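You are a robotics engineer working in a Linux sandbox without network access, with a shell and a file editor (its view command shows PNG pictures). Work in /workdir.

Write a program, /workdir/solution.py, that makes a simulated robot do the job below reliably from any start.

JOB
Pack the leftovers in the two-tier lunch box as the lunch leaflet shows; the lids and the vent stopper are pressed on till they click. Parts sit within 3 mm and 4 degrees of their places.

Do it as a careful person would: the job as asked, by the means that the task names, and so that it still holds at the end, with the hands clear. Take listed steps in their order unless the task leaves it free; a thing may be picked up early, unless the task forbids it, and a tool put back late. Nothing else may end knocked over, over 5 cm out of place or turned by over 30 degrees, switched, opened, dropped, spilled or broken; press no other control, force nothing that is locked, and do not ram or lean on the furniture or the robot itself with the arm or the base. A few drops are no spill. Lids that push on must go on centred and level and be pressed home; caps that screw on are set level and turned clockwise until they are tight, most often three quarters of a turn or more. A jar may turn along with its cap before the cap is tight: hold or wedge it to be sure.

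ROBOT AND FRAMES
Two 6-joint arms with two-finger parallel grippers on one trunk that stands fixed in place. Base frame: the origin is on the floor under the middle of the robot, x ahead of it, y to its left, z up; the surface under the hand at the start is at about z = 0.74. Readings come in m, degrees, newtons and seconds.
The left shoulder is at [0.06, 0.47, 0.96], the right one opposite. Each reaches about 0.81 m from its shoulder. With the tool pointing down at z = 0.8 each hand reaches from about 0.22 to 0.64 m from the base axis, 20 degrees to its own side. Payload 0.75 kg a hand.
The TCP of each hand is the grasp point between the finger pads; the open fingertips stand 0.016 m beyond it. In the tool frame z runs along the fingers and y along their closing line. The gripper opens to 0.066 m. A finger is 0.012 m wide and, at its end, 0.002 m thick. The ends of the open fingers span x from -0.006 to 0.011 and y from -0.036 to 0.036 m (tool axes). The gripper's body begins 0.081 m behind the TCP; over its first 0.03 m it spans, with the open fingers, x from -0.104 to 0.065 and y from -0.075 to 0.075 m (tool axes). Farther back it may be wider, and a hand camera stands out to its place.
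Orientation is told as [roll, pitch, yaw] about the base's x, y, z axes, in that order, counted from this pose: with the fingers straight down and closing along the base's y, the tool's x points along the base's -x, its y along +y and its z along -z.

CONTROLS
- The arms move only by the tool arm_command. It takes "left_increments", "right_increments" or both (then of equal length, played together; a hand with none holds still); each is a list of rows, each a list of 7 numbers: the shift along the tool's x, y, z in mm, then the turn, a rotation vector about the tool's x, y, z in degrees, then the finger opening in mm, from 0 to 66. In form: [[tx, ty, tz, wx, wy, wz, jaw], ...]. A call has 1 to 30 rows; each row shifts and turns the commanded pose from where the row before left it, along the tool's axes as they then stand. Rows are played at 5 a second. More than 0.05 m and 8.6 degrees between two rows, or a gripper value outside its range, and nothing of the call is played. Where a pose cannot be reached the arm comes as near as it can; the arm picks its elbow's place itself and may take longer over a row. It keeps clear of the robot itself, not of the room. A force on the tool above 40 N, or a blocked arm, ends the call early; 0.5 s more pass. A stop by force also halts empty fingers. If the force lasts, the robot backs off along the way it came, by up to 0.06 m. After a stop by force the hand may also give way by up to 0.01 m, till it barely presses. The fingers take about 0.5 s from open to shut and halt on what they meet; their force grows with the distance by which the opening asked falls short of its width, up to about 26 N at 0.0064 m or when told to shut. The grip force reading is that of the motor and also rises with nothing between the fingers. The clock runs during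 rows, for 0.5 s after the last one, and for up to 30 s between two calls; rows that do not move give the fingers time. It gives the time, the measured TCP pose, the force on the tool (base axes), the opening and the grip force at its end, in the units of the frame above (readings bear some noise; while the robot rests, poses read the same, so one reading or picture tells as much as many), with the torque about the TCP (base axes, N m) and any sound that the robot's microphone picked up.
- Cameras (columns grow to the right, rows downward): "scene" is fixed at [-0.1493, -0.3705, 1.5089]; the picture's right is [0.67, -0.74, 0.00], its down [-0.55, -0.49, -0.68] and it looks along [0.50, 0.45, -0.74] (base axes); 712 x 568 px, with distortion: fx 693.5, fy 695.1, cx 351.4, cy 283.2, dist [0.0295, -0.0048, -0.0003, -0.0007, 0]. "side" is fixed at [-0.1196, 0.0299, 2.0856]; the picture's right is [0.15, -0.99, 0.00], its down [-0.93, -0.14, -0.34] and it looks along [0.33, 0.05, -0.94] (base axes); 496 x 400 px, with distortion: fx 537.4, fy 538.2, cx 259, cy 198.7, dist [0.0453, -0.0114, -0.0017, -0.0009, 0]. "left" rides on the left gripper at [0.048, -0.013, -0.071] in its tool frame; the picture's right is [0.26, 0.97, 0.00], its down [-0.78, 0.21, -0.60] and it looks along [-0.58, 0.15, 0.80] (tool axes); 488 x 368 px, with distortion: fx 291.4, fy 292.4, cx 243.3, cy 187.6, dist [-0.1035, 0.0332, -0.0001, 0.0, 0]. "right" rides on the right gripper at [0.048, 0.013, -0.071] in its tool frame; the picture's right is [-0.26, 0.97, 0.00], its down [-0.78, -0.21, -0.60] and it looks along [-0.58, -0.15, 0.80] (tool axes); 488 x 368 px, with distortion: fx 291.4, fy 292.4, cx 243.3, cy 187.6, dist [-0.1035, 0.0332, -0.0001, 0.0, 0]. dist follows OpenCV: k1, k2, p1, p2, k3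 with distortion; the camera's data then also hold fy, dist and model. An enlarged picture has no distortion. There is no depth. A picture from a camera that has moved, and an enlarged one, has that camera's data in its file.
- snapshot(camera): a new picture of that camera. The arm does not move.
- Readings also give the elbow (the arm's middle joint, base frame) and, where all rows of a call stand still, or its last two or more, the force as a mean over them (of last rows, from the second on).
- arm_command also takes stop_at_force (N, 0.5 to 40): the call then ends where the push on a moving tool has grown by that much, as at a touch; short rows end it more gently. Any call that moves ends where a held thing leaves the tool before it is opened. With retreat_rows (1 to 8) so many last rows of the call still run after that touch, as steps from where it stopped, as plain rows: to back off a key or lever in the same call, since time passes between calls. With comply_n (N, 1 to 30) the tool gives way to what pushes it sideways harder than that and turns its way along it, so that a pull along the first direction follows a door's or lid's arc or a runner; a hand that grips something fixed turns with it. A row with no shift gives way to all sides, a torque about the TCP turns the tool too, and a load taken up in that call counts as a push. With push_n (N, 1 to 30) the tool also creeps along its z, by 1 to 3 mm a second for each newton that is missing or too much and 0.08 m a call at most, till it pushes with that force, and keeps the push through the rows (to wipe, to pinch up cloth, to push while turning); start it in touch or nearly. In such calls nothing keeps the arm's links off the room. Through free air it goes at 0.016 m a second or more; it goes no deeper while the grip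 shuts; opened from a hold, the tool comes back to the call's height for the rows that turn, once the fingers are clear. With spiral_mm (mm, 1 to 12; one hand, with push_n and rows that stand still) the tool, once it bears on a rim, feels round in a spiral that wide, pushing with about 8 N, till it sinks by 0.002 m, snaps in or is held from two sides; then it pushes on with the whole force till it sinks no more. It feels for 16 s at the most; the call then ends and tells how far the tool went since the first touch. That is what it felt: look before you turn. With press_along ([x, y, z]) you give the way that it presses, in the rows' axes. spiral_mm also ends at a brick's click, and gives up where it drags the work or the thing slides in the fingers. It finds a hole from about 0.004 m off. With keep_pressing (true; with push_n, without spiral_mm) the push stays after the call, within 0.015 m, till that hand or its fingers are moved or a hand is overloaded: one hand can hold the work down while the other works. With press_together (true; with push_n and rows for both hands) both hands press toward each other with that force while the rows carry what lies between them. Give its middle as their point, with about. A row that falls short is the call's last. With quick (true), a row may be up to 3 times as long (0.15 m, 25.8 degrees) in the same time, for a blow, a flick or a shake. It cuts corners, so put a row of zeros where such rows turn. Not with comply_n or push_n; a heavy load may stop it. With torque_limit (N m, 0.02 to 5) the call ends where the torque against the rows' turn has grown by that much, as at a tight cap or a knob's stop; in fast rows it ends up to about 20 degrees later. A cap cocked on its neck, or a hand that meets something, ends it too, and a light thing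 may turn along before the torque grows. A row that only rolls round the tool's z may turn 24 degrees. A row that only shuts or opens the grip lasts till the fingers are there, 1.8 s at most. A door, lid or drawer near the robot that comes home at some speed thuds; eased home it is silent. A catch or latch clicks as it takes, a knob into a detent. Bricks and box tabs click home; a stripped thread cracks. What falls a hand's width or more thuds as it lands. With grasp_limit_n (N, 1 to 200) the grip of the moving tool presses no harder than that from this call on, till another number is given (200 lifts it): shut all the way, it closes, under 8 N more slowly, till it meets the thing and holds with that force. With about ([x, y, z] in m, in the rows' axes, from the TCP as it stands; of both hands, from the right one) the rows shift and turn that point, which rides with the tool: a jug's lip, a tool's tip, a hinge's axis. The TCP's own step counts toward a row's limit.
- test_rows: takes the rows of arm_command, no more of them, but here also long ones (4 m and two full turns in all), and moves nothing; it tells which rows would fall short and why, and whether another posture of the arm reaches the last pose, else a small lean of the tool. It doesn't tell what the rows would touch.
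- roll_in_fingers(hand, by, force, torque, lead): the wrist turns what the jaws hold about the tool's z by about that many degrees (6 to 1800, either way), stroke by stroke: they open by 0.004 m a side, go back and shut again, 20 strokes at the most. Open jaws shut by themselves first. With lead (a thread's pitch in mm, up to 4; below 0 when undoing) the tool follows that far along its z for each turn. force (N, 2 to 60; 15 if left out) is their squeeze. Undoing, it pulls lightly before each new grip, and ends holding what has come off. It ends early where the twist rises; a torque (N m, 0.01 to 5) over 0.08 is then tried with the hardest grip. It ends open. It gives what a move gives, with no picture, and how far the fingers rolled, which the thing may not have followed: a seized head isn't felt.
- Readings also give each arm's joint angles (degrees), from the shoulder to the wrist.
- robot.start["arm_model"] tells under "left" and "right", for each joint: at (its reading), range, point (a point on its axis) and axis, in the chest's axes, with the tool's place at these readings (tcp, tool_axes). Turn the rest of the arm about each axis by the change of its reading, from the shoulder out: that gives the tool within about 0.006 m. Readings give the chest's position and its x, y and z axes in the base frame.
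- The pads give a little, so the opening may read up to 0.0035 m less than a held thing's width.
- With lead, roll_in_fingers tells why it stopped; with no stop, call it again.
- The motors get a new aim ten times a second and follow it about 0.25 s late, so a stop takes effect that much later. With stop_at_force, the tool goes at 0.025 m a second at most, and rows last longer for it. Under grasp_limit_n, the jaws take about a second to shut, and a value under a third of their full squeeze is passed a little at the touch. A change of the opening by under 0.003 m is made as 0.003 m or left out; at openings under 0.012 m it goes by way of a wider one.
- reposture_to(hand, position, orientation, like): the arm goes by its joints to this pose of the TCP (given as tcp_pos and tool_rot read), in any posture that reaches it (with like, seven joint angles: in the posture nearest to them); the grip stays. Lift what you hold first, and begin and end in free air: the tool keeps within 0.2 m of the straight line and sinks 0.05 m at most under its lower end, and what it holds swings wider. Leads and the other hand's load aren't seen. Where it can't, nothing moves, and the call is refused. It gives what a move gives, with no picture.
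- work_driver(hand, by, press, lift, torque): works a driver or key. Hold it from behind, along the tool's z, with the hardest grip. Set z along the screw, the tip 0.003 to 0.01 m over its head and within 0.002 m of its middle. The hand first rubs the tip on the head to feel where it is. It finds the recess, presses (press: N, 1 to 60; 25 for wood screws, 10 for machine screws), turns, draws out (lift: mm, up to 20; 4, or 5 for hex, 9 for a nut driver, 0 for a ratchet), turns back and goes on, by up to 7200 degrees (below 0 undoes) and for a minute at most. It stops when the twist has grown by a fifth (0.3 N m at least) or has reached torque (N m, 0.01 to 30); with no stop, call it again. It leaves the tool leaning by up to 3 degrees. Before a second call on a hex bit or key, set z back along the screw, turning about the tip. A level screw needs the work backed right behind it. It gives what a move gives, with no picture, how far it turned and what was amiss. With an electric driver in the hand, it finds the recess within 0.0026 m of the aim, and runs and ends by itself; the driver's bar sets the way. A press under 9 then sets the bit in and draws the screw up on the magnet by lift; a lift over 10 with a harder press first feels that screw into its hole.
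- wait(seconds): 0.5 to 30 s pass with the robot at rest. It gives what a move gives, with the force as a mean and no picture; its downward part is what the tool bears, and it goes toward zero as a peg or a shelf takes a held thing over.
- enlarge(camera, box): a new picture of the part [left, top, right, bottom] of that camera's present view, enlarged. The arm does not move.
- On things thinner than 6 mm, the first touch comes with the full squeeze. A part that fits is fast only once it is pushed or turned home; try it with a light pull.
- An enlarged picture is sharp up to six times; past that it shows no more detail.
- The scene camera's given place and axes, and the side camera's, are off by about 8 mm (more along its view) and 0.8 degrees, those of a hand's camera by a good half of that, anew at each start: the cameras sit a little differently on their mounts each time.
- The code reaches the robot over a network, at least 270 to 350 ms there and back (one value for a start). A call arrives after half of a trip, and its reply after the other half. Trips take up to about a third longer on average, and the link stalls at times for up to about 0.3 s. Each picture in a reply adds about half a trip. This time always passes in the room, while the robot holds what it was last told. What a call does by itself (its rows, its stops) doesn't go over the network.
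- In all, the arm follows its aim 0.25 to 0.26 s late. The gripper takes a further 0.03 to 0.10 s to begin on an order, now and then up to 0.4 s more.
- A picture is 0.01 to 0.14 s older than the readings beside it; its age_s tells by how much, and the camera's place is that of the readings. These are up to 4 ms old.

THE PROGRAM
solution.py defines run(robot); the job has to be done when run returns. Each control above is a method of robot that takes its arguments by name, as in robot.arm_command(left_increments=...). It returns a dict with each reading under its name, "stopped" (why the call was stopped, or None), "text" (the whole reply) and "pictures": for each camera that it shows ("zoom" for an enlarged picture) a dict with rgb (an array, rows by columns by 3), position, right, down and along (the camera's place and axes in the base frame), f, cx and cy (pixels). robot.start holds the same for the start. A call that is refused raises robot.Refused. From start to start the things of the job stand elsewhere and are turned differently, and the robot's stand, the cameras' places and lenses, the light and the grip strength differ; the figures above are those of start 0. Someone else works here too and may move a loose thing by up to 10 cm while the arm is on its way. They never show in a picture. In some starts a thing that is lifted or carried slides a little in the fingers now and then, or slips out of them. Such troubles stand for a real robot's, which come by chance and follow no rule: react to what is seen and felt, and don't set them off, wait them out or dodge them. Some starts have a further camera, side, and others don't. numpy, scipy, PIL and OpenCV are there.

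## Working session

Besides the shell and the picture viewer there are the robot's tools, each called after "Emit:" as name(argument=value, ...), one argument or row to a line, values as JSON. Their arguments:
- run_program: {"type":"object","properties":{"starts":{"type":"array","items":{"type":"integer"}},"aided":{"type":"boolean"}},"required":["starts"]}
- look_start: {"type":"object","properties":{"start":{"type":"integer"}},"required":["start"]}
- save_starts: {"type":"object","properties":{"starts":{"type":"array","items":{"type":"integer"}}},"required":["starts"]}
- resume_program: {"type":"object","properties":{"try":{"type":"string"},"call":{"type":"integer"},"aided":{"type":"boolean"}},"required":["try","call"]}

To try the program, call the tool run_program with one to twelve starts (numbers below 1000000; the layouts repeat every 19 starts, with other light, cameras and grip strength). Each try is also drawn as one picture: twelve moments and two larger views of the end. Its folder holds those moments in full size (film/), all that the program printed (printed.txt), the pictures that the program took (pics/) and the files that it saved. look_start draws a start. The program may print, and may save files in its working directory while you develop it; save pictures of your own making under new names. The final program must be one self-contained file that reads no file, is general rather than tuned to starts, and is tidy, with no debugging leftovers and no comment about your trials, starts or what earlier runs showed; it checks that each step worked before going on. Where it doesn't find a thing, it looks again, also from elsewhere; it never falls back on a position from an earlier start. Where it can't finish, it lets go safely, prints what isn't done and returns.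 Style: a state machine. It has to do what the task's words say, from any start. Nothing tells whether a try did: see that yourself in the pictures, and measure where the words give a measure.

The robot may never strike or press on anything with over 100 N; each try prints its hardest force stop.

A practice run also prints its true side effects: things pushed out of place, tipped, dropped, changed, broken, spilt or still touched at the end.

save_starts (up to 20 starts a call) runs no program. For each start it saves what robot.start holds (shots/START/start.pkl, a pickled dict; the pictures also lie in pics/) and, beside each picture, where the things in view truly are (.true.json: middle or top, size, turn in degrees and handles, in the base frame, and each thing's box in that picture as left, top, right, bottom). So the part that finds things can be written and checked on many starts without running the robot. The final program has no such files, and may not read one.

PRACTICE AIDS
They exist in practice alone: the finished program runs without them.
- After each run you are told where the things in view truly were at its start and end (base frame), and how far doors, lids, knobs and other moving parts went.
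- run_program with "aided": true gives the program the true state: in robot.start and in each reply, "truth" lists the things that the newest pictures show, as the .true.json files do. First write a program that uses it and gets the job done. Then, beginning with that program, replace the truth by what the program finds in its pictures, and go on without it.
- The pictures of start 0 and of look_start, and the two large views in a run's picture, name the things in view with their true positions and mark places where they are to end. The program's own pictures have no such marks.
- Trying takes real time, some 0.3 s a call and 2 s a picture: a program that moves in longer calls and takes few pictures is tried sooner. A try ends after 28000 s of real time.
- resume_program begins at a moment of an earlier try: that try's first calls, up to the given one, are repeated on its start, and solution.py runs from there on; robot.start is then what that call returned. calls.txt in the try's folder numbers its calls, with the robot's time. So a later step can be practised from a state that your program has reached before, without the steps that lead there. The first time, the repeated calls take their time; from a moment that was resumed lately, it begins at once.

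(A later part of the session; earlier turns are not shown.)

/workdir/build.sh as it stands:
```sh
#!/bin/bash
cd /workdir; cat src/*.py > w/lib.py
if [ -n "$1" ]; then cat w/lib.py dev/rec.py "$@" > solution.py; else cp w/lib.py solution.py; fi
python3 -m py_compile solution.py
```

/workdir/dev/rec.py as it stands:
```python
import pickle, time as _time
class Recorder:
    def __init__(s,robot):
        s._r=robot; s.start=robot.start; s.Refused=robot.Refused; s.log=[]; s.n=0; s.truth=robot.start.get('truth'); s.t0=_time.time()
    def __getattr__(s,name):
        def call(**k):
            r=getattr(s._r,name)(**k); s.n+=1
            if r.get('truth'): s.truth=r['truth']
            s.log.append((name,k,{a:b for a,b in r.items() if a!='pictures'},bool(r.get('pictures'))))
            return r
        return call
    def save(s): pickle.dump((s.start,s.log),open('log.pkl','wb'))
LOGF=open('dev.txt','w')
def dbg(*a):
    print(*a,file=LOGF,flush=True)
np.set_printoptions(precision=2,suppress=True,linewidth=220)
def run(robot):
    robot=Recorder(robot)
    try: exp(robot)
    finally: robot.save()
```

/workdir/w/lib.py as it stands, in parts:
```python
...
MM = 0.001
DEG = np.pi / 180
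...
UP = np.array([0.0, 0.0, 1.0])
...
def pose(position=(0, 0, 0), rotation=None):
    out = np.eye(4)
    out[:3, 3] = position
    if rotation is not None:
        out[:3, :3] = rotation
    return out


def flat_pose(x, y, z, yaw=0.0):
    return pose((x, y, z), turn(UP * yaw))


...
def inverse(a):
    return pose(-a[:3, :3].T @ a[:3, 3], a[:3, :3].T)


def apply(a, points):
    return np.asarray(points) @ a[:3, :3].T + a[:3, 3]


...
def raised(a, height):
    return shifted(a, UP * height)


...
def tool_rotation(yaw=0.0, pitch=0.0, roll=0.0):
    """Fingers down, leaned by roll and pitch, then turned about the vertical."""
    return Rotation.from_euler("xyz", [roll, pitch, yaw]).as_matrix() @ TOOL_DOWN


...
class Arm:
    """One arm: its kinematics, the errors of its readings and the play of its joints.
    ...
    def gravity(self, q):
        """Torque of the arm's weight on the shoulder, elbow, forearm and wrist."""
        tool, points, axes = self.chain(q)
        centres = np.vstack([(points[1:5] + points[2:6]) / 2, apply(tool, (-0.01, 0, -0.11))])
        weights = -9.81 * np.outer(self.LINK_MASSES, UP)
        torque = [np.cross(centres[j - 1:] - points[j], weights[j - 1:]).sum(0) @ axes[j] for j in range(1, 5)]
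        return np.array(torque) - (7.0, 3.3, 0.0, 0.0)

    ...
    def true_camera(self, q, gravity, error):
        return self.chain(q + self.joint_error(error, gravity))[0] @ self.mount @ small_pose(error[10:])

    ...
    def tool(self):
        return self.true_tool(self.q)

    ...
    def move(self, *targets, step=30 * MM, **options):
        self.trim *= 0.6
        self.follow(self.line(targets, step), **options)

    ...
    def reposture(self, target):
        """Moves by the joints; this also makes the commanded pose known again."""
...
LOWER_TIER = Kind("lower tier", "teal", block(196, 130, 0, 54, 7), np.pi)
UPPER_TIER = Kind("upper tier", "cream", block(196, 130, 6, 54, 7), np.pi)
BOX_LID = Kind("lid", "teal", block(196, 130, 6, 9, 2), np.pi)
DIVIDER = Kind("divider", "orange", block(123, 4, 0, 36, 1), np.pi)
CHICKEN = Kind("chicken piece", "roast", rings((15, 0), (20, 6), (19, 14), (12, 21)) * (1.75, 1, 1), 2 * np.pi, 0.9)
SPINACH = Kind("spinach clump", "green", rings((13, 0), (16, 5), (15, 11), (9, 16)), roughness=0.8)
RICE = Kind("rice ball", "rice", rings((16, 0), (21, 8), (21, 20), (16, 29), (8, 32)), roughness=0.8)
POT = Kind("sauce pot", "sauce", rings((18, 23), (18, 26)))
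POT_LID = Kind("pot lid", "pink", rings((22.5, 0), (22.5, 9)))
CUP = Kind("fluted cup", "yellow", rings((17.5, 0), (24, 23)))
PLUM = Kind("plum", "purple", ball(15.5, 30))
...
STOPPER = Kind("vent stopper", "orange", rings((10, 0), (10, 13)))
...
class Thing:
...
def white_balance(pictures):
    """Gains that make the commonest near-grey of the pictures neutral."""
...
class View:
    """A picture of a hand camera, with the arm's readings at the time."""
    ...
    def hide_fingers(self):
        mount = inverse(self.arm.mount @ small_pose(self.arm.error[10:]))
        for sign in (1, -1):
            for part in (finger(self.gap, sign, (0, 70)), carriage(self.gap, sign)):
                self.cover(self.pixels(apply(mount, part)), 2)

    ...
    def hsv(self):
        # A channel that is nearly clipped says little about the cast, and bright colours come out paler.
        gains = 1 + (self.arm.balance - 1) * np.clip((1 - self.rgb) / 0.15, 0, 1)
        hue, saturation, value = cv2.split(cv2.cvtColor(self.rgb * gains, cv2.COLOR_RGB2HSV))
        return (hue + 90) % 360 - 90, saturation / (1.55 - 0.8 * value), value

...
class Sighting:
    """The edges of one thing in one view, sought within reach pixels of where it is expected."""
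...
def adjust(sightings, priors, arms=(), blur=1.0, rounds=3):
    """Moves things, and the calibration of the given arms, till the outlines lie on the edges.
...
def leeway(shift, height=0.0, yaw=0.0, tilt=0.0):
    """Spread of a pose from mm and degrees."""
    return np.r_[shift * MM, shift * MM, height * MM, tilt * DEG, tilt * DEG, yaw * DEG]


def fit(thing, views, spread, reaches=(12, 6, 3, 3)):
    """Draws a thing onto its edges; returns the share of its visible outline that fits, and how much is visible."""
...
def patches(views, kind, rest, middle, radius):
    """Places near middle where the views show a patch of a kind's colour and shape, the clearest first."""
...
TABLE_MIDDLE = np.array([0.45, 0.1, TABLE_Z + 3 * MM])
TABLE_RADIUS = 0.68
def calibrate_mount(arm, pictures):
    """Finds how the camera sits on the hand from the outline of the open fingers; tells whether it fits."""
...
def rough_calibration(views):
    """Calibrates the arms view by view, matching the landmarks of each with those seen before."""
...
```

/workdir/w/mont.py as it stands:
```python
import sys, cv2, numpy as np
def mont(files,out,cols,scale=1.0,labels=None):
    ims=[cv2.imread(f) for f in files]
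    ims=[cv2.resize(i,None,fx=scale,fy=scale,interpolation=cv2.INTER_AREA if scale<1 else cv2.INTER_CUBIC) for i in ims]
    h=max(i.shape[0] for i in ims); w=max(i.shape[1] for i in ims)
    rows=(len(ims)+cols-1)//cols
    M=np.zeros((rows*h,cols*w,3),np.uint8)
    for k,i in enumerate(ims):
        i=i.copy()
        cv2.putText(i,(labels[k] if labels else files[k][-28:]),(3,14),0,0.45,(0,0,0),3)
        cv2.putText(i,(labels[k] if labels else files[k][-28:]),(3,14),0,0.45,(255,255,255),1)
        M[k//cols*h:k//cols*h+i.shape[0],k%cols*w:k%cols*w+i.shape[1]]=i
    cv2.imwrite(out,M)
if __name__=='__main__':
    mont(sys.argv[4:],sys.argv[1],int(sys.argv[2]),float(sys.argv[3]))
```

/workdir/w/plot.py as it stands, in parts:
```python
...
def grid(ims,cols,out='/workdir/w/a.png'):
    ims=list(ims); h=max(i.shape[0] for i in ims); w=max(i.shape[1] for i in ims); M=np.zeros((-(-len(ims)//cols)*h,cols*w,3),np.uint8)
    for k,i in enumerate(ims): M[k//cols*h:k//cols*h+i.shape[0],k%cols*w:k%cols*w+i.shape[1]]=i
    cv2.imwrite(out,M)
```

Emit:
run_program(
  starts=[0,2,3,4,7,9,11,12,16,18],
  aided=true,
)

```text
start 0: the program ran to its end; ended at 88 s after 34 calls; force stops 0; side effects: none; picture: runs/013_start0/film.png
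truly, at the start (base frame, m): lower lunch box tier middle [0.365, 0.129, 0.767], turned -92.0 degrees; upper lunch box tier middle [0.426, 0.37, 0.771], turned -90.0 degrees; divider middle [0.27, 0.513, 0.762], turned -90.0 degrees; leftover chicken piece middle [0.233, -0.055, 0.755], turned -95.0 degrees; leftover spinach clump middle [0.306, -0.038, 0.752], turned -90.0 degrees; rice ball middle [0.306, -0.172, 0.76], turned -90.0 degrees; sauce pot middle [0.384, -0.038, 0.757], turned -90.0 degrees; fluted cup middle [0.463, -0.04, 0.755], turned -90.0 degrees; small plum middle [0.446, -0.179, 0.759], turned 1.0 degrees; divider middle [0.426, 0.513, 0.762], turned -90.0 degrees; leftover chicken piece middle [0.233, -0.16, 0.755], turned -85.0 degrees; leftover spinach clump middle [0.306, -0.106, 0.752], turned -10.0 degrees; rice ball middle [0.294, -0.26, 0.76], turned 44.0 degrees; sauce pot middle [0.384, -0.106, 0.757], turned -90.0 degrees; fluted cup middle [0.565, -0.13, 0.751], turned -6.0 degrees; small plum middle [0.463, -0.246, 0.759], turned -90.0 degrees
truly, at the end (base frame, m): lower lunch box tier middle [0.365, 0.129, 0.767], turned -92.0 degrees; upper lunch box tier middle [0.426, 0.37, 0.771], turned -90.0 degrees; divider middle [0.27, 0.513, 0.762], turned -90.0 degrees; leftover chicken piece middle [0.233, -0.055, 0.755], turned -95.0 degrees; leftover spinach clump middle [0.306, -0.038, 0.752], turned -90.0 degrees; rice ball middle [0.306, -0.172, 0.76], turned -90.0 degrees; sauce pot middle [0.384, -0.038, 0.757], turned -90.0 degrees; fluted cup middle [0.463, -0.04, 0.755], turned -90.0 degrees; small plum middle [0.446, -0.179, 0.759], turned 1.0 degrees; divider middle [0.426, 0.513, 0.762], turned -90.0 degrees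; leftover chicken piece middle [0.233, -0.16, 0.755], turned -85.0 degrees; leftover spinach clump middle [0.306, -0.106, 0.752], turned -10.0 degrees; rice ball middle [0.294, -0.26, 0.76], turned 44.0 degrees; sauce pot middle [0.384, -0.106, 0.757], turned -90.0 degrees; fluted cup middle [0.565, -0.13, 0.751], turned -6.0 degrees; small plum middle [0.463, -0.246, 0.759], turned -90.0 degrees

start 2: the program ran to its end; ended at 88 s after 34 calls; force stops 0; side effects: none; picture: runs/013_start2/film.png
truly, at the start (base frame, m): lower lunch box tier middle [0.365, 0.08, 0.767], turned -83.0 degrees; upper lunch box tier middle [0.426, 0.32, 0.771], turned -90.0 degrees; divider middle [0.27, 0.463, 0.762], turned -90.0 degrees; leftover chicken piece middle [0.233, -0.105, 0.755], turned -95.0 degrees; leftover spinach clump middle [0.306, -0.088, 0.752], turned -90.0 degrees; rice ball middle [0.306, -0.222, 0.76], turned -90.0 degrees; sauce pot middle [0.384, -0.088, 0.757], turned -90.0 degrees; fluted cup middle [0.463, -0.09, 0.755], turned -90.0 degrees; small plum middle [0.463, -0.234, 0.759], turned -90.0 degrees; divider middle [0.537, 0.509, 0.75], turned -169.0 degrees; leftover chicken piece middle [0.233, -0.21, 0.755], turned -85.0 degrees; leftover spinach clump middle [0.306, -0.156, 0.752], turned -10.0 degrees; rice ball middle [0.306, -0.292, 0.76], turned -10.0 degrees; sauce pot middle [0.384, -0.156, 0.757], turned -90.0 degrees; fluted cup middle [0.555, -0.253, 0.751], turned 74.0 degrees; small plum middle [0.463, -0.296, 0.759], turned -90.0 degrees
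truly, at the end (base frame, m): lower lunch box tier middle [0.365, 0.08, 0.767], turned -83.0 degrees; upper lunch box tier middle [0.426, 0.32, 0.771], turned -90.0 degrees; divider middle [0.27, 0.463, 0.762], turned -90.0 degrees; leftover chicken piece middle [0.233, -0.105, 0.755], turned -95.0 degrees; leftover spinach clump middle [0.306, -0.088, 0.752], turned -90.0 degrees; rice ball middle [0.306, -0.222, 0.76], turned -90.0 degrees; sauce pot middle [0.384, -0.088, 0.757], turned -90.0 degrees; fluted cup middle [0.463, -0.09, 0.755], turned -90.0 degrees; small plum middle [0.463, -0.234, 0.759], turned -90.0 degrees; divider middle [0.537, 0.509, 0.75], turned -169.0 degrees; leftover chicken piece middle [0.233, -0.21, 0.755], turned -85.0 degrees; leftover spinach clump middle [0.306, -0.156, 0.752], turned -10.0 degrees; rice ball middle [0.306, -0.292, 0.76], turned -10.0 degrees; sauce pot middle [0.384, -0.156, 0.757], turned -90.0 degrees; fluted cup middle [0.555, -0.253, 0.751], turned 74.0 degrees; small plum middle [0.463, -0.296, 0.759], turned -90.0 degrees

start 3: the program ran to its end; ended at 89 s after 34 calls; force stops 0; side effects: none; picture: runs/013_start3/film.png
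truly, at the start (base frame, m): lower lunch box tier middle [0.403, 0.14, 0.767], turned -91.0 degrees; upper lunch box tier middle [0.476, 0.37, 0.771], turned -90.0 degrees; divider middle [0.32, 0.513, 0.762], turned -90.0 degrees; leftover chicken piece middle [0.283, -0.055, 0.755], turned -95.0 degrees; leftover spinach clump middle [0.356, -0.038, 0.752], turned -90.0 degrees; rice ball middle [0.356, -0.172, 0.76], turned -90.0 degrees; sauce pot middle [0.425, -0.022, 0.757], turned 29.0 degrees; fluted cup middle [0.6, -0.112, 0.751], turned 106.0 degrees; small plum middle [0.513, -0.184, 0.759], turned -90.0 degrees; divider middle [0.462, 0.529, 0.762], turned -100.0 degrees; leftover chicken piece middle [0.283, -0.16, 0.755], turned -85.0 degrees; leftover spinach clump middle [0.376, -0.089, 0.752], turned -164.0 degrees; rice ball middle [0.356, -0.242, 0.76], turned -10.0 degrees; sauce pot middle [0.434, -0.106, 0.757], turned -90.0 degrees; fluted cup middle [0.689, -0.168, 0.751], turned 35.0 degrees; small plum middle [0.522, -0.268, 0.759], turned 86.0 degrees
truly, at the end (base frame, m): lower lunch box tier middle [0.403, 0.14, 0.767], turned -91.0 degrees; upper lunch box tier middle [0.476, 0.37, 0.771], turned -90.0 degrees; divider middle [0.32, 0.513, 0.762], turned -90.0 degrees; leftover chicken piece middle [0.283, -0.055, 0.755], turned -95.0 degrees; leftover spinach clump middle [0.356, -0.038, 0.752], turned -90.0 degrees; rice ball middle [0.356, -0.172, 0.76], turned -90.0 degrees; sauce pot middle [0.425, -0.022, 0.757], turned 29.0 degrees; fluted cup middle [0.6, -0.112, 0.751], turned 106.0 degrees; small plum middle [0.513, -0.184, 0.759], turned -90.0 degrees; divider middle [0.462, 0.529, 0.762], turned -100.0 degrees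; leftover chicken piece middle [0.283, -0.16, 0.755], turned -85.0 degrees; leftover spinach clump middle [0.376, -0.089, 0.752], turned -164.0 degrees; rice ball middle [0.356, -0.242, 0.76], turned -10.0 degrees; sauce pot middle [0.434, -0.106, 0.757], turned -90.0 degrees; fluted cup middle [0.689, -0.168, 0.751], turned 35.0 degrees; small plum middle [0.522, -0.268, 0.759], turned 86.0 degrees

start 4: the program ran to its end; ended at 86 s after 34 calls; force stops 0; side effects: none; picture: runs/013_start4/film.png
truly, at the start (base frame, m): lower lunch box tier middle [0.329, 0.091, 0.767], turned -90.0 degrees; upper lunch box tier middle [0.426, 0.32, 0.771], turned -90.0 degrees; divider middle [0.27, 0.463, 0.762], turned -90.0 degrees; leftover chicken piece middle [0.233, -0.105, 0.755], turned -95.0 degrees; leftover spinach clump middle [0.306, -0.088, 0.752], turned -90.0 degrees; rice ball middle [0.306, -0.222, 0.76], turned -90.0 degrees; sauce pot middle [0.44, -0.075, 0.757], turned 167.0 degrees; fluted cup middle [0.545, -0.19, 0.751], turned -80.0 degrees; small plum middle [0.444, -0.24, 0.759], turned 9.0 degrees; divider middle [0.426, 0.463, 0.762], turned -90.0 degrees; leftover chicken piece middle [0.233, -0.21, 0.755], turned -85.0 degrees; leftover spinach clump middle [0.29, -0.151, 0.752], turned -163.0 degrees; rice ball middle [0.306, -0.292, 0.76], turned -10.0 degrees; sauce pot middle [0.4, -0.16, 0.757], turned 37.0 degrees; fluted cup middle [0.646, -0.241, 0.751], turned -9.0 degrees; small plum middle [0.463, -0.296, 0.759], turned -90.0 degrees
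truly, at the end (base frame, m): lower lunch box tier middle [0.329, 0.091, 0.767], turned -90.0 degrees; upper lunch box tier middle [0.426, 0.32, 0.771], turned -90.0 degrees; divider middle [0.27, 0.463, 0.762], turned -90.0 degrees; leftover chicken piece middle [0.233, -0.105, 0.755], turned -95.0 degrees; leftover spinach clump middle [0.306, -0.088, 0.752], turned -90.0 degrees; rice ball middle [0.306, -0.222, 0.76], turned -90.0 degrees; sauce pot middle [0.44, -0.075, 0.757], turned 167.0 degrees; fluted cup middle [0.545, -0.19, 0.751], turned -80.0 degrees; small plum middle [0.444, -0.24, 0.759], turned 9.0 degrees; divider middle [0.426, 0.463, 0.762], turned -90.0 degrees; leftover chicken piece middle [0.233, -0.21, 0.755], turned -85.0 degrees; leftover spinach clump middle [0.29, -0.151, 0.752], turned -163.0 degrees; rice ball middle [0.306, -0.292, 0.76], turned -10.0 degrees; sauce pot middle [0.4, -0.16, 0.757], turned 37.0 degrees; fluted cup middle [0.646, -0.241, 0.751], turned -9.0 degrees; small plum middle [0.463, -0.296, 0.759], turned -90.0 degrees

start 7: the program ran to its end; ended at 86 s after 34 calls; force stops 0; side effects: none; picture: runs/013_start7/film.png
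truly, at the start (base frame, m): lower lunch box tier middle [0.43, 0.223, 0.767], turned -94.0 degrees; upper lunch box tier middle [0.476, 0.47, 0.771], turned -90.0 degrees; divider middle [0.32, 0.613, 0.762], turned -90.0 degrees; leftover chicken piece middle [0.283, 0.045, 0.755], turned -95.0 degrees; leftover spinach clump middle [0.356, 0.062, 0.752], turned -90.0 degrees; rice ball middle [0.356, -0.072, 0.76], turned -90.0 degrees; sauce pot middle [0.434, 0.062, 0.757], turned -90.0 degrees; fluted cup middle [0.513, 0.06, 0.755], turned -90.0 degrees; small plum middle [0.513, -0.084, 0.759], turned -90.0 degrees; divider middle [0.466, 0.624, 0.762], turned -106.0 degrees; leftover chicken piece middle [0.283, -0.06, 0.755], turned -85.0 degrees; leftover spinach clump middle [0.384, 0.015, 0.752], turned -8.0 degrees; rice ball middle [0.334, -0.146, 0.76], turned -157.0 degrees; sauce pot middle [0.434, -0.006, 0.757], turned -90.0 degrees; fluted cup middle [0.513, -0.014, 0.755], turned -90.0 degrees; small plum middle [0.513, -0.146, 0.759], turned -90.0 degrees
truly, at the end (base frame, m): lower lunch box tier middle [0.43, 0.223, 0.767], turned -94.0 degrees; upper lunch box tier middle [0.476, 0.47, 0.771], turned -90.0 degrees; divider middle [0.32, 0.613, 0.762], turned -90.0 degrees; leftover chicken piece middle [0.283, 0.045, 0.755], turned -95.0 degrees; leftover spinach clump middle [0.356, 0.062, 0.752], turned -90.0 degrees; rice ball middle [0.356, -0.072, 0.76], turned -90.0 degrees; sauce pot middle [0.434, 0.062, 0.757], turned -90.0 degrees; fluted cup middle [0.513, 0.06, 0.755], turned -90.0 degrees; small plum middle [0.513, -0.084, 0.759], turned -90.0 degrees; divider middle [0.466, 0.624, 0.762], turned -106.0 degrees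; leftover chicken piece middle [0.283, -0.06, 0.755], turned -85.0 degrees; leftover spinach clump middle [0.384, 0.015, 0.752], turned -8.0 degrees; rice ball middle [0.334, -0.146, 0.76], turned -157.0 degrees; sauce pot middle [0.434, -0.006, 0.757], turned -90.0 degrees; fluted cup middle [0.513, -0.014, 0.755], turned -90.0 degrees; small plum middle [0.513, -0.146, 0.759], turned -90.0 degrees

start 9: the program ran to its end; ended at 88 s after 34 calls; force stops 0; side effects: none; picture: runs/013_start9/film.png
truly, at the start (base frame, m): lower lunch box tier middle [0.385, 0.106, 0.767], turned -178.0 degrees; upper lunch box tier middle [0.426, 0.32, 0.771], turned -90.0 degrees; divider middle [0.27, 0.463, 0.762], turned -90.0 degrees; leftover chicken piece middle [0.227, -0.098, 0.755], turned -99.0 degrees; leftover spinach clump middle [0.301, -0.086, 0.752], turned -94.0 degrees; rice ball middle [0.291, -0.22, 0.76], turned -94.0 degrees; sauce pot middle [0.372, -0.073, 0.757], turned 157.0 degrees; fluted cup middle [0.451, -0.186, 0.755], turned -112.0 degrees; small plum middle [0.446, -0.244, 0.759], turned -94.0 degrees; divider middle [0.426, 0.463, 0.762], turned -90.0 degrees; leftover chicken piece middle [0.219, -0.202, 0.755], turned -89.0 degrees; leftover spinach clump middle [0.319, -0.149, 0.752], turned -162.0 degrees; rice ball middle [0.285, -0.29, 0.76], turned -14.0 degrees; sauce pot middle [0.373, -0.16, 0.757], turned -94.0 degrees; fluted cup middle [0.562, -0.223, 0.751], turned 48.0 degrees; small plum middle [0.441, -0.306, 0.759], turned -94.0 degrees
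truly, at the end (base frame, m): lower lunch box tier middle [0.385, 0.106, 0.767], turned -178.0 degrees; upper lunch box tier middle [0.426, 0.32, 0.771], turned -90.0 degrees; divider middle [0.27, 0.463, 0.762], turned -90.0 degrees; leftover chicken piece middle [0.227, -0.098, 0.755], turned -99.0 degrees; leftover spinach clump middle [0.301, -0.086, 0.752], turned -94.0 degrees; rice ball middle [0.291, -0.22, 0.76], turned -94.0 degrees; sauce pot middle [0.372, -0.073, 0.757], turned 157.0 degrees; fluted cup middle [0.451, -0.186, 0.755], turned -112.0 degrees; small plum middle [0.446, -0.244, 0.759], turned -94.0 degrees; divider middle [0.426, 0.463, 0.762], turned -90.0 degrees; leftover chicken piece middle [0.219, -0.202, 0.755], turned -89.0 degrees; leftover spinach clump middle [0.319, -0.149, 0.752], turned -162.0 degrees; rice ball middle [0.285, -0.29, 0.76], turned -14.0 degrees; sauce pot middle [0.373, -0.16, 0.757], turned -94.0 degrees; fluted cup middle [0.562, -0.223, 0.751], turned 48.0 degrees; small plum middle [0.441, -0.306, 0.759], turned -94.0 degrees

start 11: the program ran to its end; ended at 90 s after 34 calls; force stops 0; side effects: none; picture: runs/013_start11/film.png
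truly, at the start (base frame, m): lower lunch box tier middle [0.473, 0.085, 0.767], turned -96.0 degrees; upper lunch box tier middle [0.526, 0.32, 0.771], turned -90.0 degrees; divider middle [0.37, 0.463, 0.762], turned -90.0 degrees; leftover chicken piece middle [0.333, -0.105, 0.755], turned -95.0 degrees; leftover spinach clump middle [0.406, -0.088, 0.752], turned -90.0 degrees; rice ball middle [0.406, -0.222, 0.76], turned -90.0 degrees; sauce pot middle [0.462, -0.081, 0.757], turned -33.0 degrees; fluted cup middle [0.637, -0.203, 0.751], turned 77.0 degrees; small plum middle [0.563, -0.234, 0.759], turned -90.0 degrees; divider middle [0.526, 0.463, 0.762], turned -90.0 degrees; leftover chicken piece middle [0.333, -0.21, 0.755], turned -85.0 degrees; leftover spinach clump middle [0.406, -0.156, 0.752], turned -10.0 degrees; rice ball middle [0.406, -0.292, 0.76], turned -10.0 degrees; sauce pot middle [0.484, -0.156, 0.757], turned -90.0 degrees; fluted cup middle [0.563, -0.164, 0.755], turned -90.0 degrees; small plum middle [0.569, -0.318, 0.759], turned -134.0 degrees
truly, at the end (base frame, m): lower lunch box tier middle [0.473, 0.085, 0.767], turned -96.0 degrees; upper lunch box tier middle [0.526, 0.32, 0.771], turned -90.0 degrees; divider middle [0.37, 0.463, 0.762], turned -90.0 degrees; leftover chicken piece middle [0.333, -0.105, 0.755], turned -95.0 degrees; leftover spinach clump middle [0.406, -0.088, 0.752], turned -90.0 degrees; rice ball middle [0.406, -0.222, 0.76], turned -90.0 degrees; sauce pot middle [0.462, -0.081, 0.757], turned -33.0 degrees; fluted cup middle [0.637, -0.203, 0.751], turned 77.0 degrees; small plum middle [0.563, -0.234, 0.759], turned -90.0 degrees; divider middle [0.526, 0.463, 0.762], turned -90.0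 degrees; leftover chicken piece middle [0.333, -0.21, 0.755], turned -85.0 degrees; leftover spinach clump middle [0.406, -0.156, 0.752], turned -10.0 degrees; rice ball middle [0.406, -0.292, 0.76], turned -10.0 degrees; sauce pot middle [0.484, -0.156, 0.757], turned -90.0 degrees; fluted cup middle [0.563, -0.164, 0.755], turned -90.0 degrees; small plum middle [0.569, -0.318, 0.759], turned -134.0 degrees

start 12: the program ran to its end; ended at 90 s after 34 calls; force stops 0; side effects: none; picture: runs/013_start12/film.png
truly, at the start (base frame, m): lower lunch box tier middle [0.387, 0.004, 0.767], turned 174.0 degrees; upper lunch box tier middle [0.426, 0.27, 0.771], turned -90.0 degrees; divider middle [0.27, 0.413, 0.762], turned -90.0 degrees; leftover chicken piece middle [0.233, -0.155, 0.755], turned -95.0 degrees; leftover spinach clump middle [0.306, -0.138, 0.752], turned -90.0 degrees; rice ball middle [0.306, -0.272, 0.76], turned -90.0 degrees; sauce pot middle [0.384, -0.138, 0.757], turned -90.0 degrees; fluted cup middle [0.561, -0.263, 0.751], turned -179.0 degrees; small plum middle [0.463, -0.284, 0.759], turned -90.0 degrees; divider middle [0.426, 0.413, 0.762], turned -90.0 degrees; leftover chicken piece middle [0.233, -0.26, 0.755], turned -85.0 degrees; leftover spinach clump middle [0.306, -0.206, 0.752], turned -10.0 degrees; rice ball middle [0.306, -0.342, 0.76], turned -10.0 degrees; sauce pot middle [0.384, -0.206, 0.757], turned -90.0 degrees; fluted cup middle [0.463, -0.214, 0.755], turned -90.0 degrees; small plum middle [0.463, -0.346, 0.759], turned -90.0 degrees
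truly, at the end (base frame, m): lower lunch box tier middle [0.387, 0.004, 0.767], turned 174.0 degrees; upper lunch box tier middle [0.426, 0.27, 0.771], turned -90.0 degrees; divider middle [0.27, 0.413, 0.762], turned -90.0 degrees; leftover chicken piece middle [0.233, -0.155, 0.755], turned -95.0 degrees; leftover spinach clump middle [0.306, -0.138, 0.752], turned -90.0 degrees; rice ball middle [0.306, -0.272, 0.76], turned -90.0 degrees; sauce pot middle [0.384, -0.138, 0.757], turned -90.0 degrees; fluted cup middle [0.561, -0.263, 0.751], turned -179.0 degrees; small plum middle [0.463, -0.284, 0.759], turned -90.0 degrees; divider middle [0.426, 0.413, 0.762], turned -90.0 degrees; leftover chicken piece middle [0.233, -0.26, 0.755], turned -85.0 degrees; leftover spinach clump middle [0.306, -0.206, 0.752], turned -10.0 degrees; rice ball middle [0.306, -0.342, 0.76], turned -10.0 degrees; sauce pot middle [0.384, -0.206, 0.757], turned -90.0 degrees; fluted cup middle [0.463, -0.214, 0.755], turned -90.0 degrees; small plum middle [0.463, -0.346, 0.759], turned -90.0 degrees

start 16: the program ran to its end; ended at 89 s after 34 calls; force stops 0; side effects: none; picture: runs/013_start16/film.png
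truly, at the start (base frame, m): lower lunch box tier middle [0.428, 0.175, 0.767], turned -160.0 degrees; upper lunch box tier middle [0.476, 0.42, 0.771], turned -90.0 degrees; divider middle [0.32, 0.563, 0.762], turned -90.0 degrees; leftover chicken piece middle [0.283, -0.005, 0.755], turned -95.0 degrees; leftover spinach clump middle [0.356, 0.012, 0.752], turned -90.0 degrees; rice ball middle [0.356, -0.122, 0.76], turned -90.0 degrees; sauce pot middle [0.413, 0.011, 0.757], turned 39.0 degrees; fluted cup middle [0.61, -0.102, 0.751], turned 4.0 degrees; small plum middle [0.513, -0.134, 0.759], turned -90.0 degrees; divider middle [0.476, 0.563, 0.762], turned -90.0 degrees; leftover chicken piece middle [0.283, -0.11, 0.755], turned -85.0 degrees; leftover spinach clump middle [0.356, -0.056, 0.752], turned -10.0 degrees; rice ball middle [0.353, -0.208, 0.76], turned -151.0 degrees; sauce pot middle [0.434, -0.056, 0.757], turned -90.0 degrees; fluted cup middle [0.5, -0.05, 0.755], turned -90.0 degrees; small plum middle [0.521, -0.213, 0.759], turned -123.0 degrees
truly, at the end (base frame, m): lower lunch box tier middle [0.428, 0.175, 0.767], turned -160.0 degrees; upper lunch box tier middle [0.476, 0.42, 0.771], turned -90.0 degrees; divider middle [0.32, 0.563, 0.762], turned -90.0 degrees; leftover chicken piece middle [0.283, -0.005, 0.755], turned -95.0 degrees; leftover spinach clump middle [0.356, 0.012, 0.752], turned -90.0 degrees; rice ball middle [0.356, -0.122, 0.76], turned -90.0 degrees; sauce pot middle [0.413, 0.011, 0.757], turned 39.0 degrees; fluted cup middle [0.61, -0.102, 0.751], turned 4.0 degrees; small plum middle [0.513, -0.134, 0.759], turned -90.0 degrees; divider middle [0.476, 0.563, 0.762], turned -90.0 degrees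; leftover chicken piece middle [0.283, -0.11, 0.755], turned -85.0 degrees; leftover spinach clump middle [0.356, -0.056, 0.752], turned -10.0 degrees; rice ball middle [0.353, -0.208, 0.76], turned -151.0 degrees; sauce pot middle [0.434, -0.056, 0.757], turned -90.0 degrees; fluted cup middle [0.5, -0.05, 0.755], turned -90.0 degrees; small plum middle [0.521, -0.213, 0.759], turned -123.0 degrees

start 18: the program ran to its end; ended at 87 s after 34 calls; force stops 0; side effects: none; picture: runs/013_start18/film.png
truly, at the start (base frame, m): lower lunch box tier middle [0.329, 0.049, 0.767], turned 5.0 degrees; upper lunch box tier middle [0.476, 0.27, 0.771], turned -90.0 degrees; divider middle [0.32, 0.413, 0.762], turned -90.0 degrees; leftover chicken piece middle [0.273, -0.149, 0.755], turned -97.0 degrees; leftover spinach clump middle [0.347, -0.135, 0.752], turned -92.0 degrees; rice ball middle [0.343, -0.269, 0.76], turned -92.0 degrees; sauce pot middle [0.424, -0.115, 0.757], turned -68.0 degrees; fluted cup middle [0.499, -0.197, 0.755], turned 23.0 degrees; small plum middle [0.499, -0.285, 0.759], turned -92.0 degrees; divider middle [0.476, 0.413, 0.762], turned -90.0 degrees; leftover chicken piece middle [0.27, -0.254, 0.755], turned -87.0 degrees; leftover spinach clump middle [0.33, -0.207, 0.752], turned 75.0 degrees; rice ball middle [0.341, -0.338, 0.76], turned -12.0 degrees; sauce pot middle [0.423, -0.205, 0.757], turned -92.0 degrees; fluted cup middle [0.611, -0.311, 0.751], turned -142.0 degrees; small plum middle [0.497, -0.347, 0.759], turned -92.0 degrees
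truly, at the end (base frame, m): lower lunch box tier middle [0.329, 0.049, 0.767], turned 5.0 degrees; upper lunch box tier middle [0.476, 0.27, 0.771], turned -90.0 degrees; divider middle [0.32, 0.413, 0.762], turned -90.0 degrees; leftover chicken piece middle [0.273, -0.149, 0.755], turned -97.0 degrees; leftover spinach clump middle [0.347, -0.135, 0.752], turned -92.0 degrees; rice ball middle [0.343, -0.269, 0.76], turned -92.0 degrees; sauce pot middle [0.424, -0.115, 0.757], turned -68.0 degrees; fluted cup middle [0.499, -0.197, 0.755], turned 23.0 degrees; small plum middle [0.499, -0.285, 0.759], turned -92.0 degrees; divider middle [0.476, 0.413, 0.762], turned -90.0 degrees; leftover chicken piece middle [0.27, -0.254, 0.755], turned -87.0 degrees; leftover spinach clump middle [0.33, -0.207, 0.752], turned 75.0 degrees; rice ball middle [0.341, -0.338, 0.76], turned -12.0 degrees; sauce pot middle [0.423, -0.205, 0.757], turned -92.0 degrees; fluted cup middle [0.611, -0.311, 0.751], turned -142.0 degrees; small plum middle [0.497, -0.347, 0.759], turned -92.0 degrees
```

```bash
cd /workdir && cat runs/013_start3/dev.txt; python3 w/mont.py w/a.png 4 0.8 runs/013_start3/pics/*zoom.png
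```

```text
right move [ 0.4  0.  -0.4] [0.  0.  0.2] [ 21.1   11.06  77.99   7.59 109.56  22.62]
right move [ 1.3 -1.5  0.5] [ 0.19 -0.1  -0.05] [ 47.66  24.78  56.63  11.62 108.7   50.34]
right move [ 0.1 -0.8  2.1] [0.2 0.  0. ] [ 62.77  35.96  52.79  -4.75 100.33 -27.77]
right move [-0.4 -0.5  0.2] [-0.09 -0.05 -0.09] [57.34 26.22 80.06  2.44 78.16 26.6 ]
right move [ 0.  -0.2  1. ] [-0.    0.1  -0.08] [ 48.01  25.04  72.81   6.89  74.69 136.48]
right move [ 0.4 -0.7  1.7] [-0.09 -0.02 -0.03] [  36.29   14.94   79.54   -5.6    71.5  -157.65]
right move [-0.1  0.3 -0.1] [-0.03 -0.09  0.1 ] [27.12 23.27 76.93  3.8  83.31 46.61]
oor
left move [ 0.8  0.2 -3.7] [-0.    0.1  -0.08] [ 63.28  38.09  49.83  -4.65 101.   -27.21]
left move [ 2.  -0.4  0.7] [ 0.14 -0.04  0.1 ] [57.03 33.94 66.95  0.11 79.05 -3.13]
left move [-0.3  1.1  0.4] [0.  0.1 0.1] [ 39.25  13.71  73.4    9.68 104.39  40.58]
left move [0.2 0.3 0.9] [ 0.05 -0.19 -0.  ] [  39.77   16.8    76.61  -12.34   78.16 -123.63]
left move [ 0.9 -0.3  0.5] [-0.09  0.    0.13] [  1.49   5.45  85.68   0.4  108.91   1.4 ]
left move [-0.1 -1.5  0.3] [ 0.    0.2  -0.03] [ 28.53   3.44 103.94   9.42  67.88 115.32]
left move [ 0.   0.2 -1.4] [-0.05  0.09  0.02] [ -2.98   6.4  101.75  -9.24  76.52 -60.51]
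```

View /workdir/w/a.png

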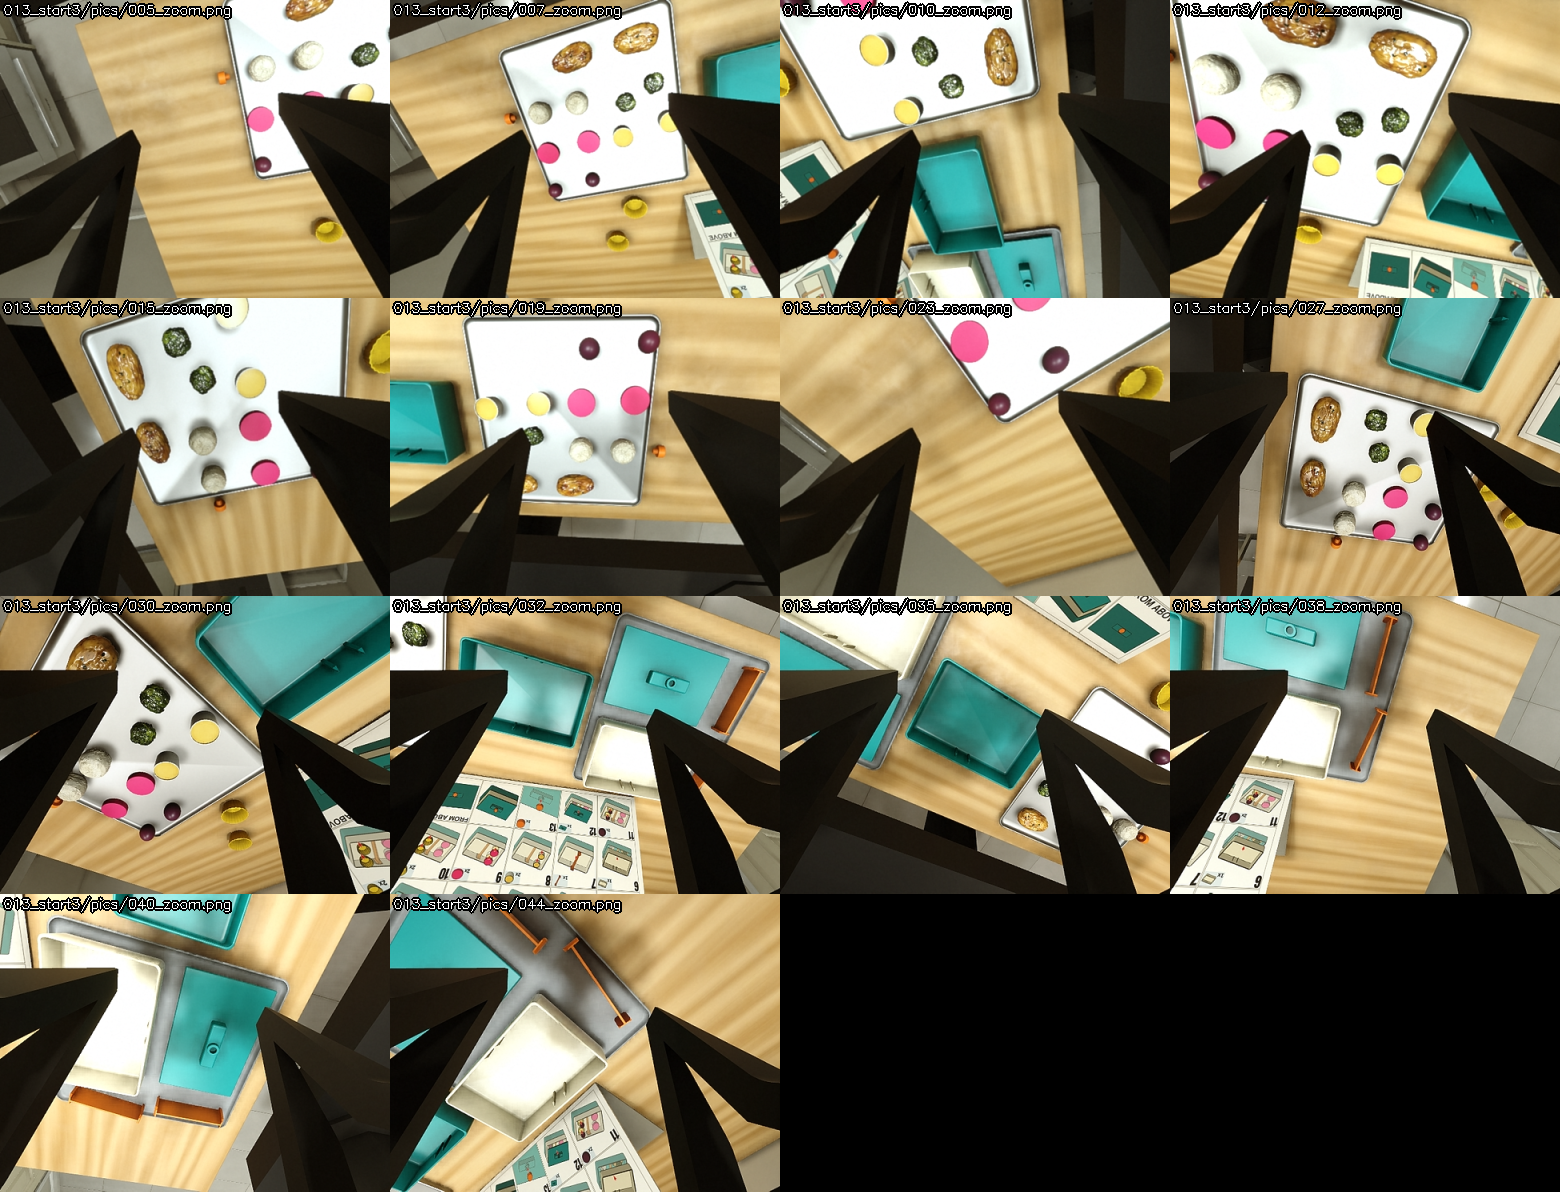

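```bash
cd /workdir && cat > w/t3.py <<'E'
from data import *
ims=[]
for k in range(19):
  for cam in ('scene','right'):
    im=cv2.imread(f'shots/{k}/pics/000_{cam}.png'); hsv=cv2.cvtColor(im,cv2.COLOR_BGR2HSV)
    m=((hsv[...,0]>4)&(hsv[...,0]<16)&(hsv[...,1]>170)&(hsv[...,2]>110)).astype(np.uint8)
    if cam=='scene': m[:300]=0
    n,l,stt,c=cv2.connectedComponentsWithStats(cv2.morphologyEx(m,cv2.MORPH_OPEN,np.ones((4,4))))
    ok=[i for i in range(1,n) if stt[i,2]<45 and stt[i,3]<45 and stt[i,4]>40]
    if not ok: ims.append(np.zeros((160,160,3),np.uint8)); continue
    i=max(ok,key=lambda i:stt[i,4]*(stt[i,4]/stt[i,2]/stt[i,3])**4)
    cr=cv2.resize(cv2.getRectSubPix(im,(50,50),tuple(c[i])),(160,160),interpolation=cv2.INTER_CUBIC); cv2.putText(cr,f'{k}{cam[0]}',(2,14),0,.5,(255,0,0),2); ims.append(cr)
grid(ims,10)
E
python3 w/t3.py
```

```text
(no output)
```

View /workdir/w/a.png

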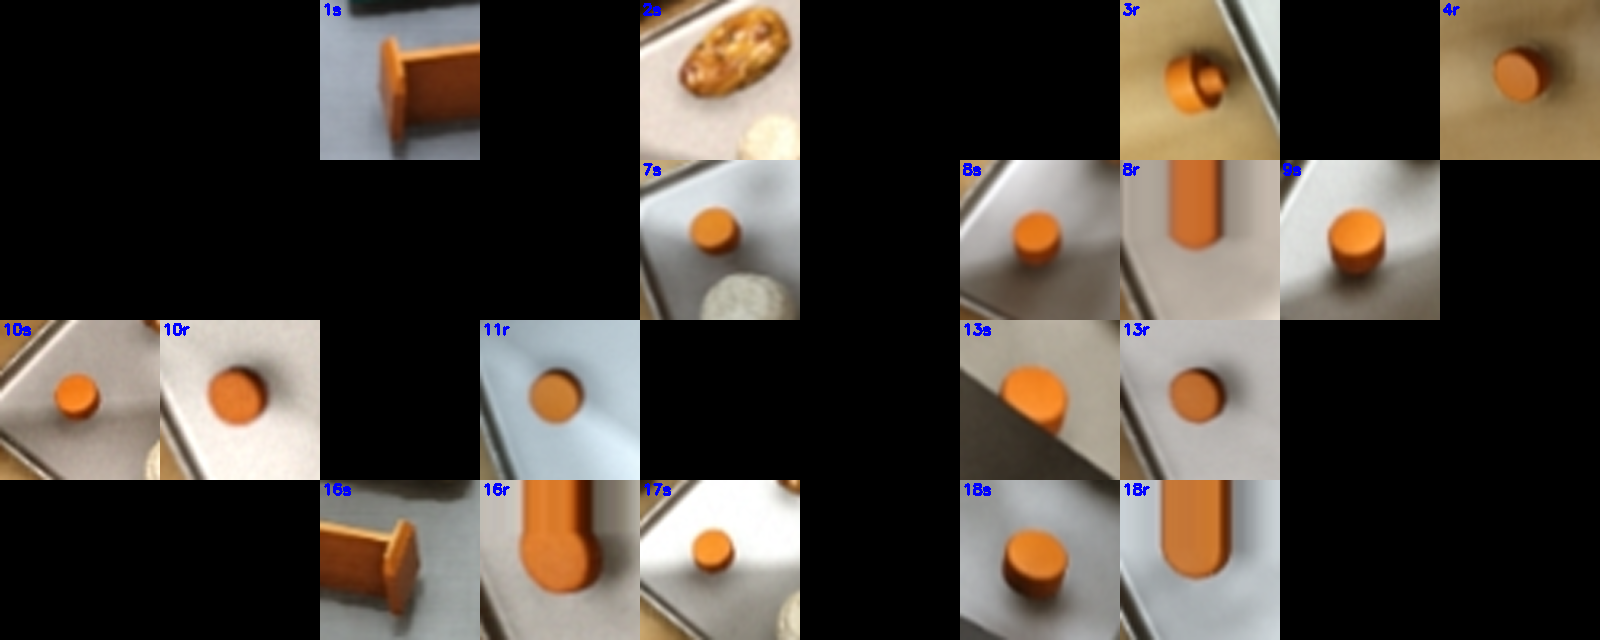

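```bash
cd /workdir
cat > dev/e5.py <<'E'
def P(x,y,z,yaw=0,pitch=0,roll=0): return pose((x,y,z),tool_rotation(yaw*DEG,pitch*DEG,roll*DEG))
FULL=[0,0,488,368]
LOOK={'right':[(.38,-.26,1.06,0,20),(.33,-.12,1.06,0,15),(.30,-.04,.98,90,10),(.30,-.08,.92,30,5),(.38,-.08,.97,-90,10),(.46,-.20,1.02,-165,15),(.46,-.20,.96,-10,5)],
      'left':[(.33,.08,1.04,-60,15),(.30,.03,.97,-90,10),(.34,.04,.92,-60,0),(.34,.20,1.06,0,15),(.45,.20,1.02,-165,15),(.38,.42,1.06,0,20),(.38,.26,.97,90,10),(.42,.52,.96,-60,10)]}
KN={'lower lunch box tier':LOWER_TIER,'upper lunch box tier':UPPER_TIER,'divider':DIVIDER,'leftover chicken piece':CHICKEN,'leftover spinach clump':SPINACH,'rice ball':RICE,'sauce pot':POT,'fluted cup':CUP,'small plum':PLUM}
def exp(robot):
    A={s:Arm(robot,s) for s in ('left','right')}
    park=lambda s:P(0.28,0.5*(1 if s=='left' else -1),1.12,0,10)
    for s in A: A[s].reposture(park(s))
    robot.snapshot(camera='side') if 'side' in robot.start['pictures'] else robot.snapshot(camera='scene')
    tr={(t['name'],tuple(t['centre'])):t for t in robot.truth+robot.start['truth']}.values()
    V=[]
    for s in ('right','left'):
        a=A[s]; pics=[]; vs=[]
        for v in LOOK[s]:
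            a.move(P(*v),step=40*MM); pics.append(robot.enlarge(camera=s,box=FULL)['pictures']['zoom']); vs.append(View(a,pics[-1]))
        a.balance=white_balance(pics); dbg(calibrate_mount(a,pics))
        for v in vs: v.hide_fingers()
        V+=vs; a.move(park(s),step=40*MM)
    rough_calibration(V)
    T=[Thing(KN[t['name']],flat_pose(*t['centre'][:2],t['foot_top_z'][0],t['yaw']*DEG+(np.pi/2 if t['name']=='divider' else 0))) for t in tr if not t['tilt']]
    pri={t:(t.pose.copy(),np.r_[.4*MM,.4*MM,0,0,0,.4*DEG]) for t in T}
    for reach in (20,12,6,3,3):
        S=[Sighting(v,t,reach) for v in V for t in T if t.kind in (LOWER_TIER,PLUM,SPINACH,CUP,CHICKEN)]; S=[s for s in S if s.seen>.3 and len(s.points)>.4*s.visible]
        adjust(S,pri,list(A.values()),blur=reach/3)
    for a in A.values(): dbg(a.side,a.error[:6]/DEG,a.error[6:10]/DEG,a.error[10:13]*1e3,a.error[13:]/DEG)
    pickle.dump({s:a.error for s,a in A.items()},open('cal.pkl','wb'))
    def find(kind):
        best=[]
        for w in patches(V,kind,np.eye(4),TABLE_MIDDLE,TABLE_RADIUS)[:6]:
            t=Thing(kind,w); q=fit(t,V,leeway(10,2,10)); best.append((q[0],t)); dbg(kind.name,w[:3,3],q)
        return max(best,key=lambda b:b[0])[1]
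    jobs=[]
    def first(kind): return [t for t in T if t.kind is kind][0]
    def shot(s,name,point,size,dirs):
        a=A[s]
        for yaw,off in dirs:
            dist=0.2 if off<50 else 0.24
            rot=tool_rotation(yaw*DEG,(36-off)*DEG); cam=pose((0,0,0),rot)@a.mount
            ray=cam[:3,:3]@np.array([0,-.1,1]); tool=pose(point-ray*dist-cam[:3,3],rot)
            try:
                a.move(raised(a.tool,max(0,.93-a.tool[2,3])),raised(tool,max(0,.93-tool[2,3])),tool,step=40*MM)
            except OutOfReach: dbg('oor',name,yaw,off); continue
            c=a.true_camera(a.q,a.gravity(a.q),a.error); l=apply(inverse(c),point); u=np.array([243,187])+291*l[:2]/l[2]; h=max(34,291*size/2/l[2])
            robot.enlarge(camera=s,box=[int(max(0,u[0]-h*1.3)),int(max(0,u[1]-h)),int(min(488,u[0]+h*1.3)),int(min(368,u[1]+h))]); dbg('shot',robot.n,name,point,yaw,off)
    D=[(0,5),(0,62),(90,62),(-90,40)]
    st=find(STOPPER); lying=[t for t in tr if t['tilt']]
    shot('right','stopper',st.pose[:3,3]+UP*.01,.04,D+[(170,62),(-80,66)])
    if not lying and st.pose[1,3]>-.30:
        shot('right','pink',find(POT_LID).pose[:3,3]+UP*.005,.06,D)
        for k in (POT,CUP,PLUM,RICE,SPINACH,CHICKEN): shot('right',k.name,[t for t in T if t.kind is k][k in (POT,CUP,SPINACH)].pose[:3,3]+UP*.012,k.size[0]*1.25,[(0,5),(0,64),(80,64)])
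    A['right'].move(raised(A['right'].tool,.1),park('right'))
    for t in lying: shot('left','lying',np.array(t['centre']),.12,[(0,5),(0,55),(-90,60),(90,60),(170,50)])
    if not lying and st.pose[1,3]>-.30:
        lid=find(BOX_LID); shot('left','lid',lid.pose[:3,3]+UP*.02,.08,[(0,5),(-90,55),(90,50),(170,45)])
        shot('left','lidcorner',apply(lid.pose,(0,0,0))+(-.06,.09,.008),.05,[(-90,66),(-135,60)])
        d=first(DIVIDER).pose[:3,3]; shot('left','div',d+(0,0,.018),.12,[(0,5),(-90,55)]); shot('left','divend',d+(.06,0,.018),.05,[(-170,62),(-90,62),(0,40)])
        u=first(UPPER_TIER).pose[:3,3]; shot('left','uprib',u+(.063,0,.03),.06,[(0,45),(0,5)]); shot('left','upfoot',u+(.0,.098,.01),.07,[(-90,55)])
        u=first(LOWER_TIER).pose[:3,3]; shot('left','lorib',u+(.063,0,.03),.06,[(0,45),(0,5)])
    a=A['left']
    for v in ((.40,.55,1.0,-70,-25),(.42,.3,1.0,-170,-10),(.4,.2,1.05,0,-20)):
        a.move(raised(a.tool,max(0,.95-a.tool[2,3])),P(*v)); robot.enlarge(camera='left',box=FULL)
E
./build.sh dev/e5.py
```

```text
(no output)
```

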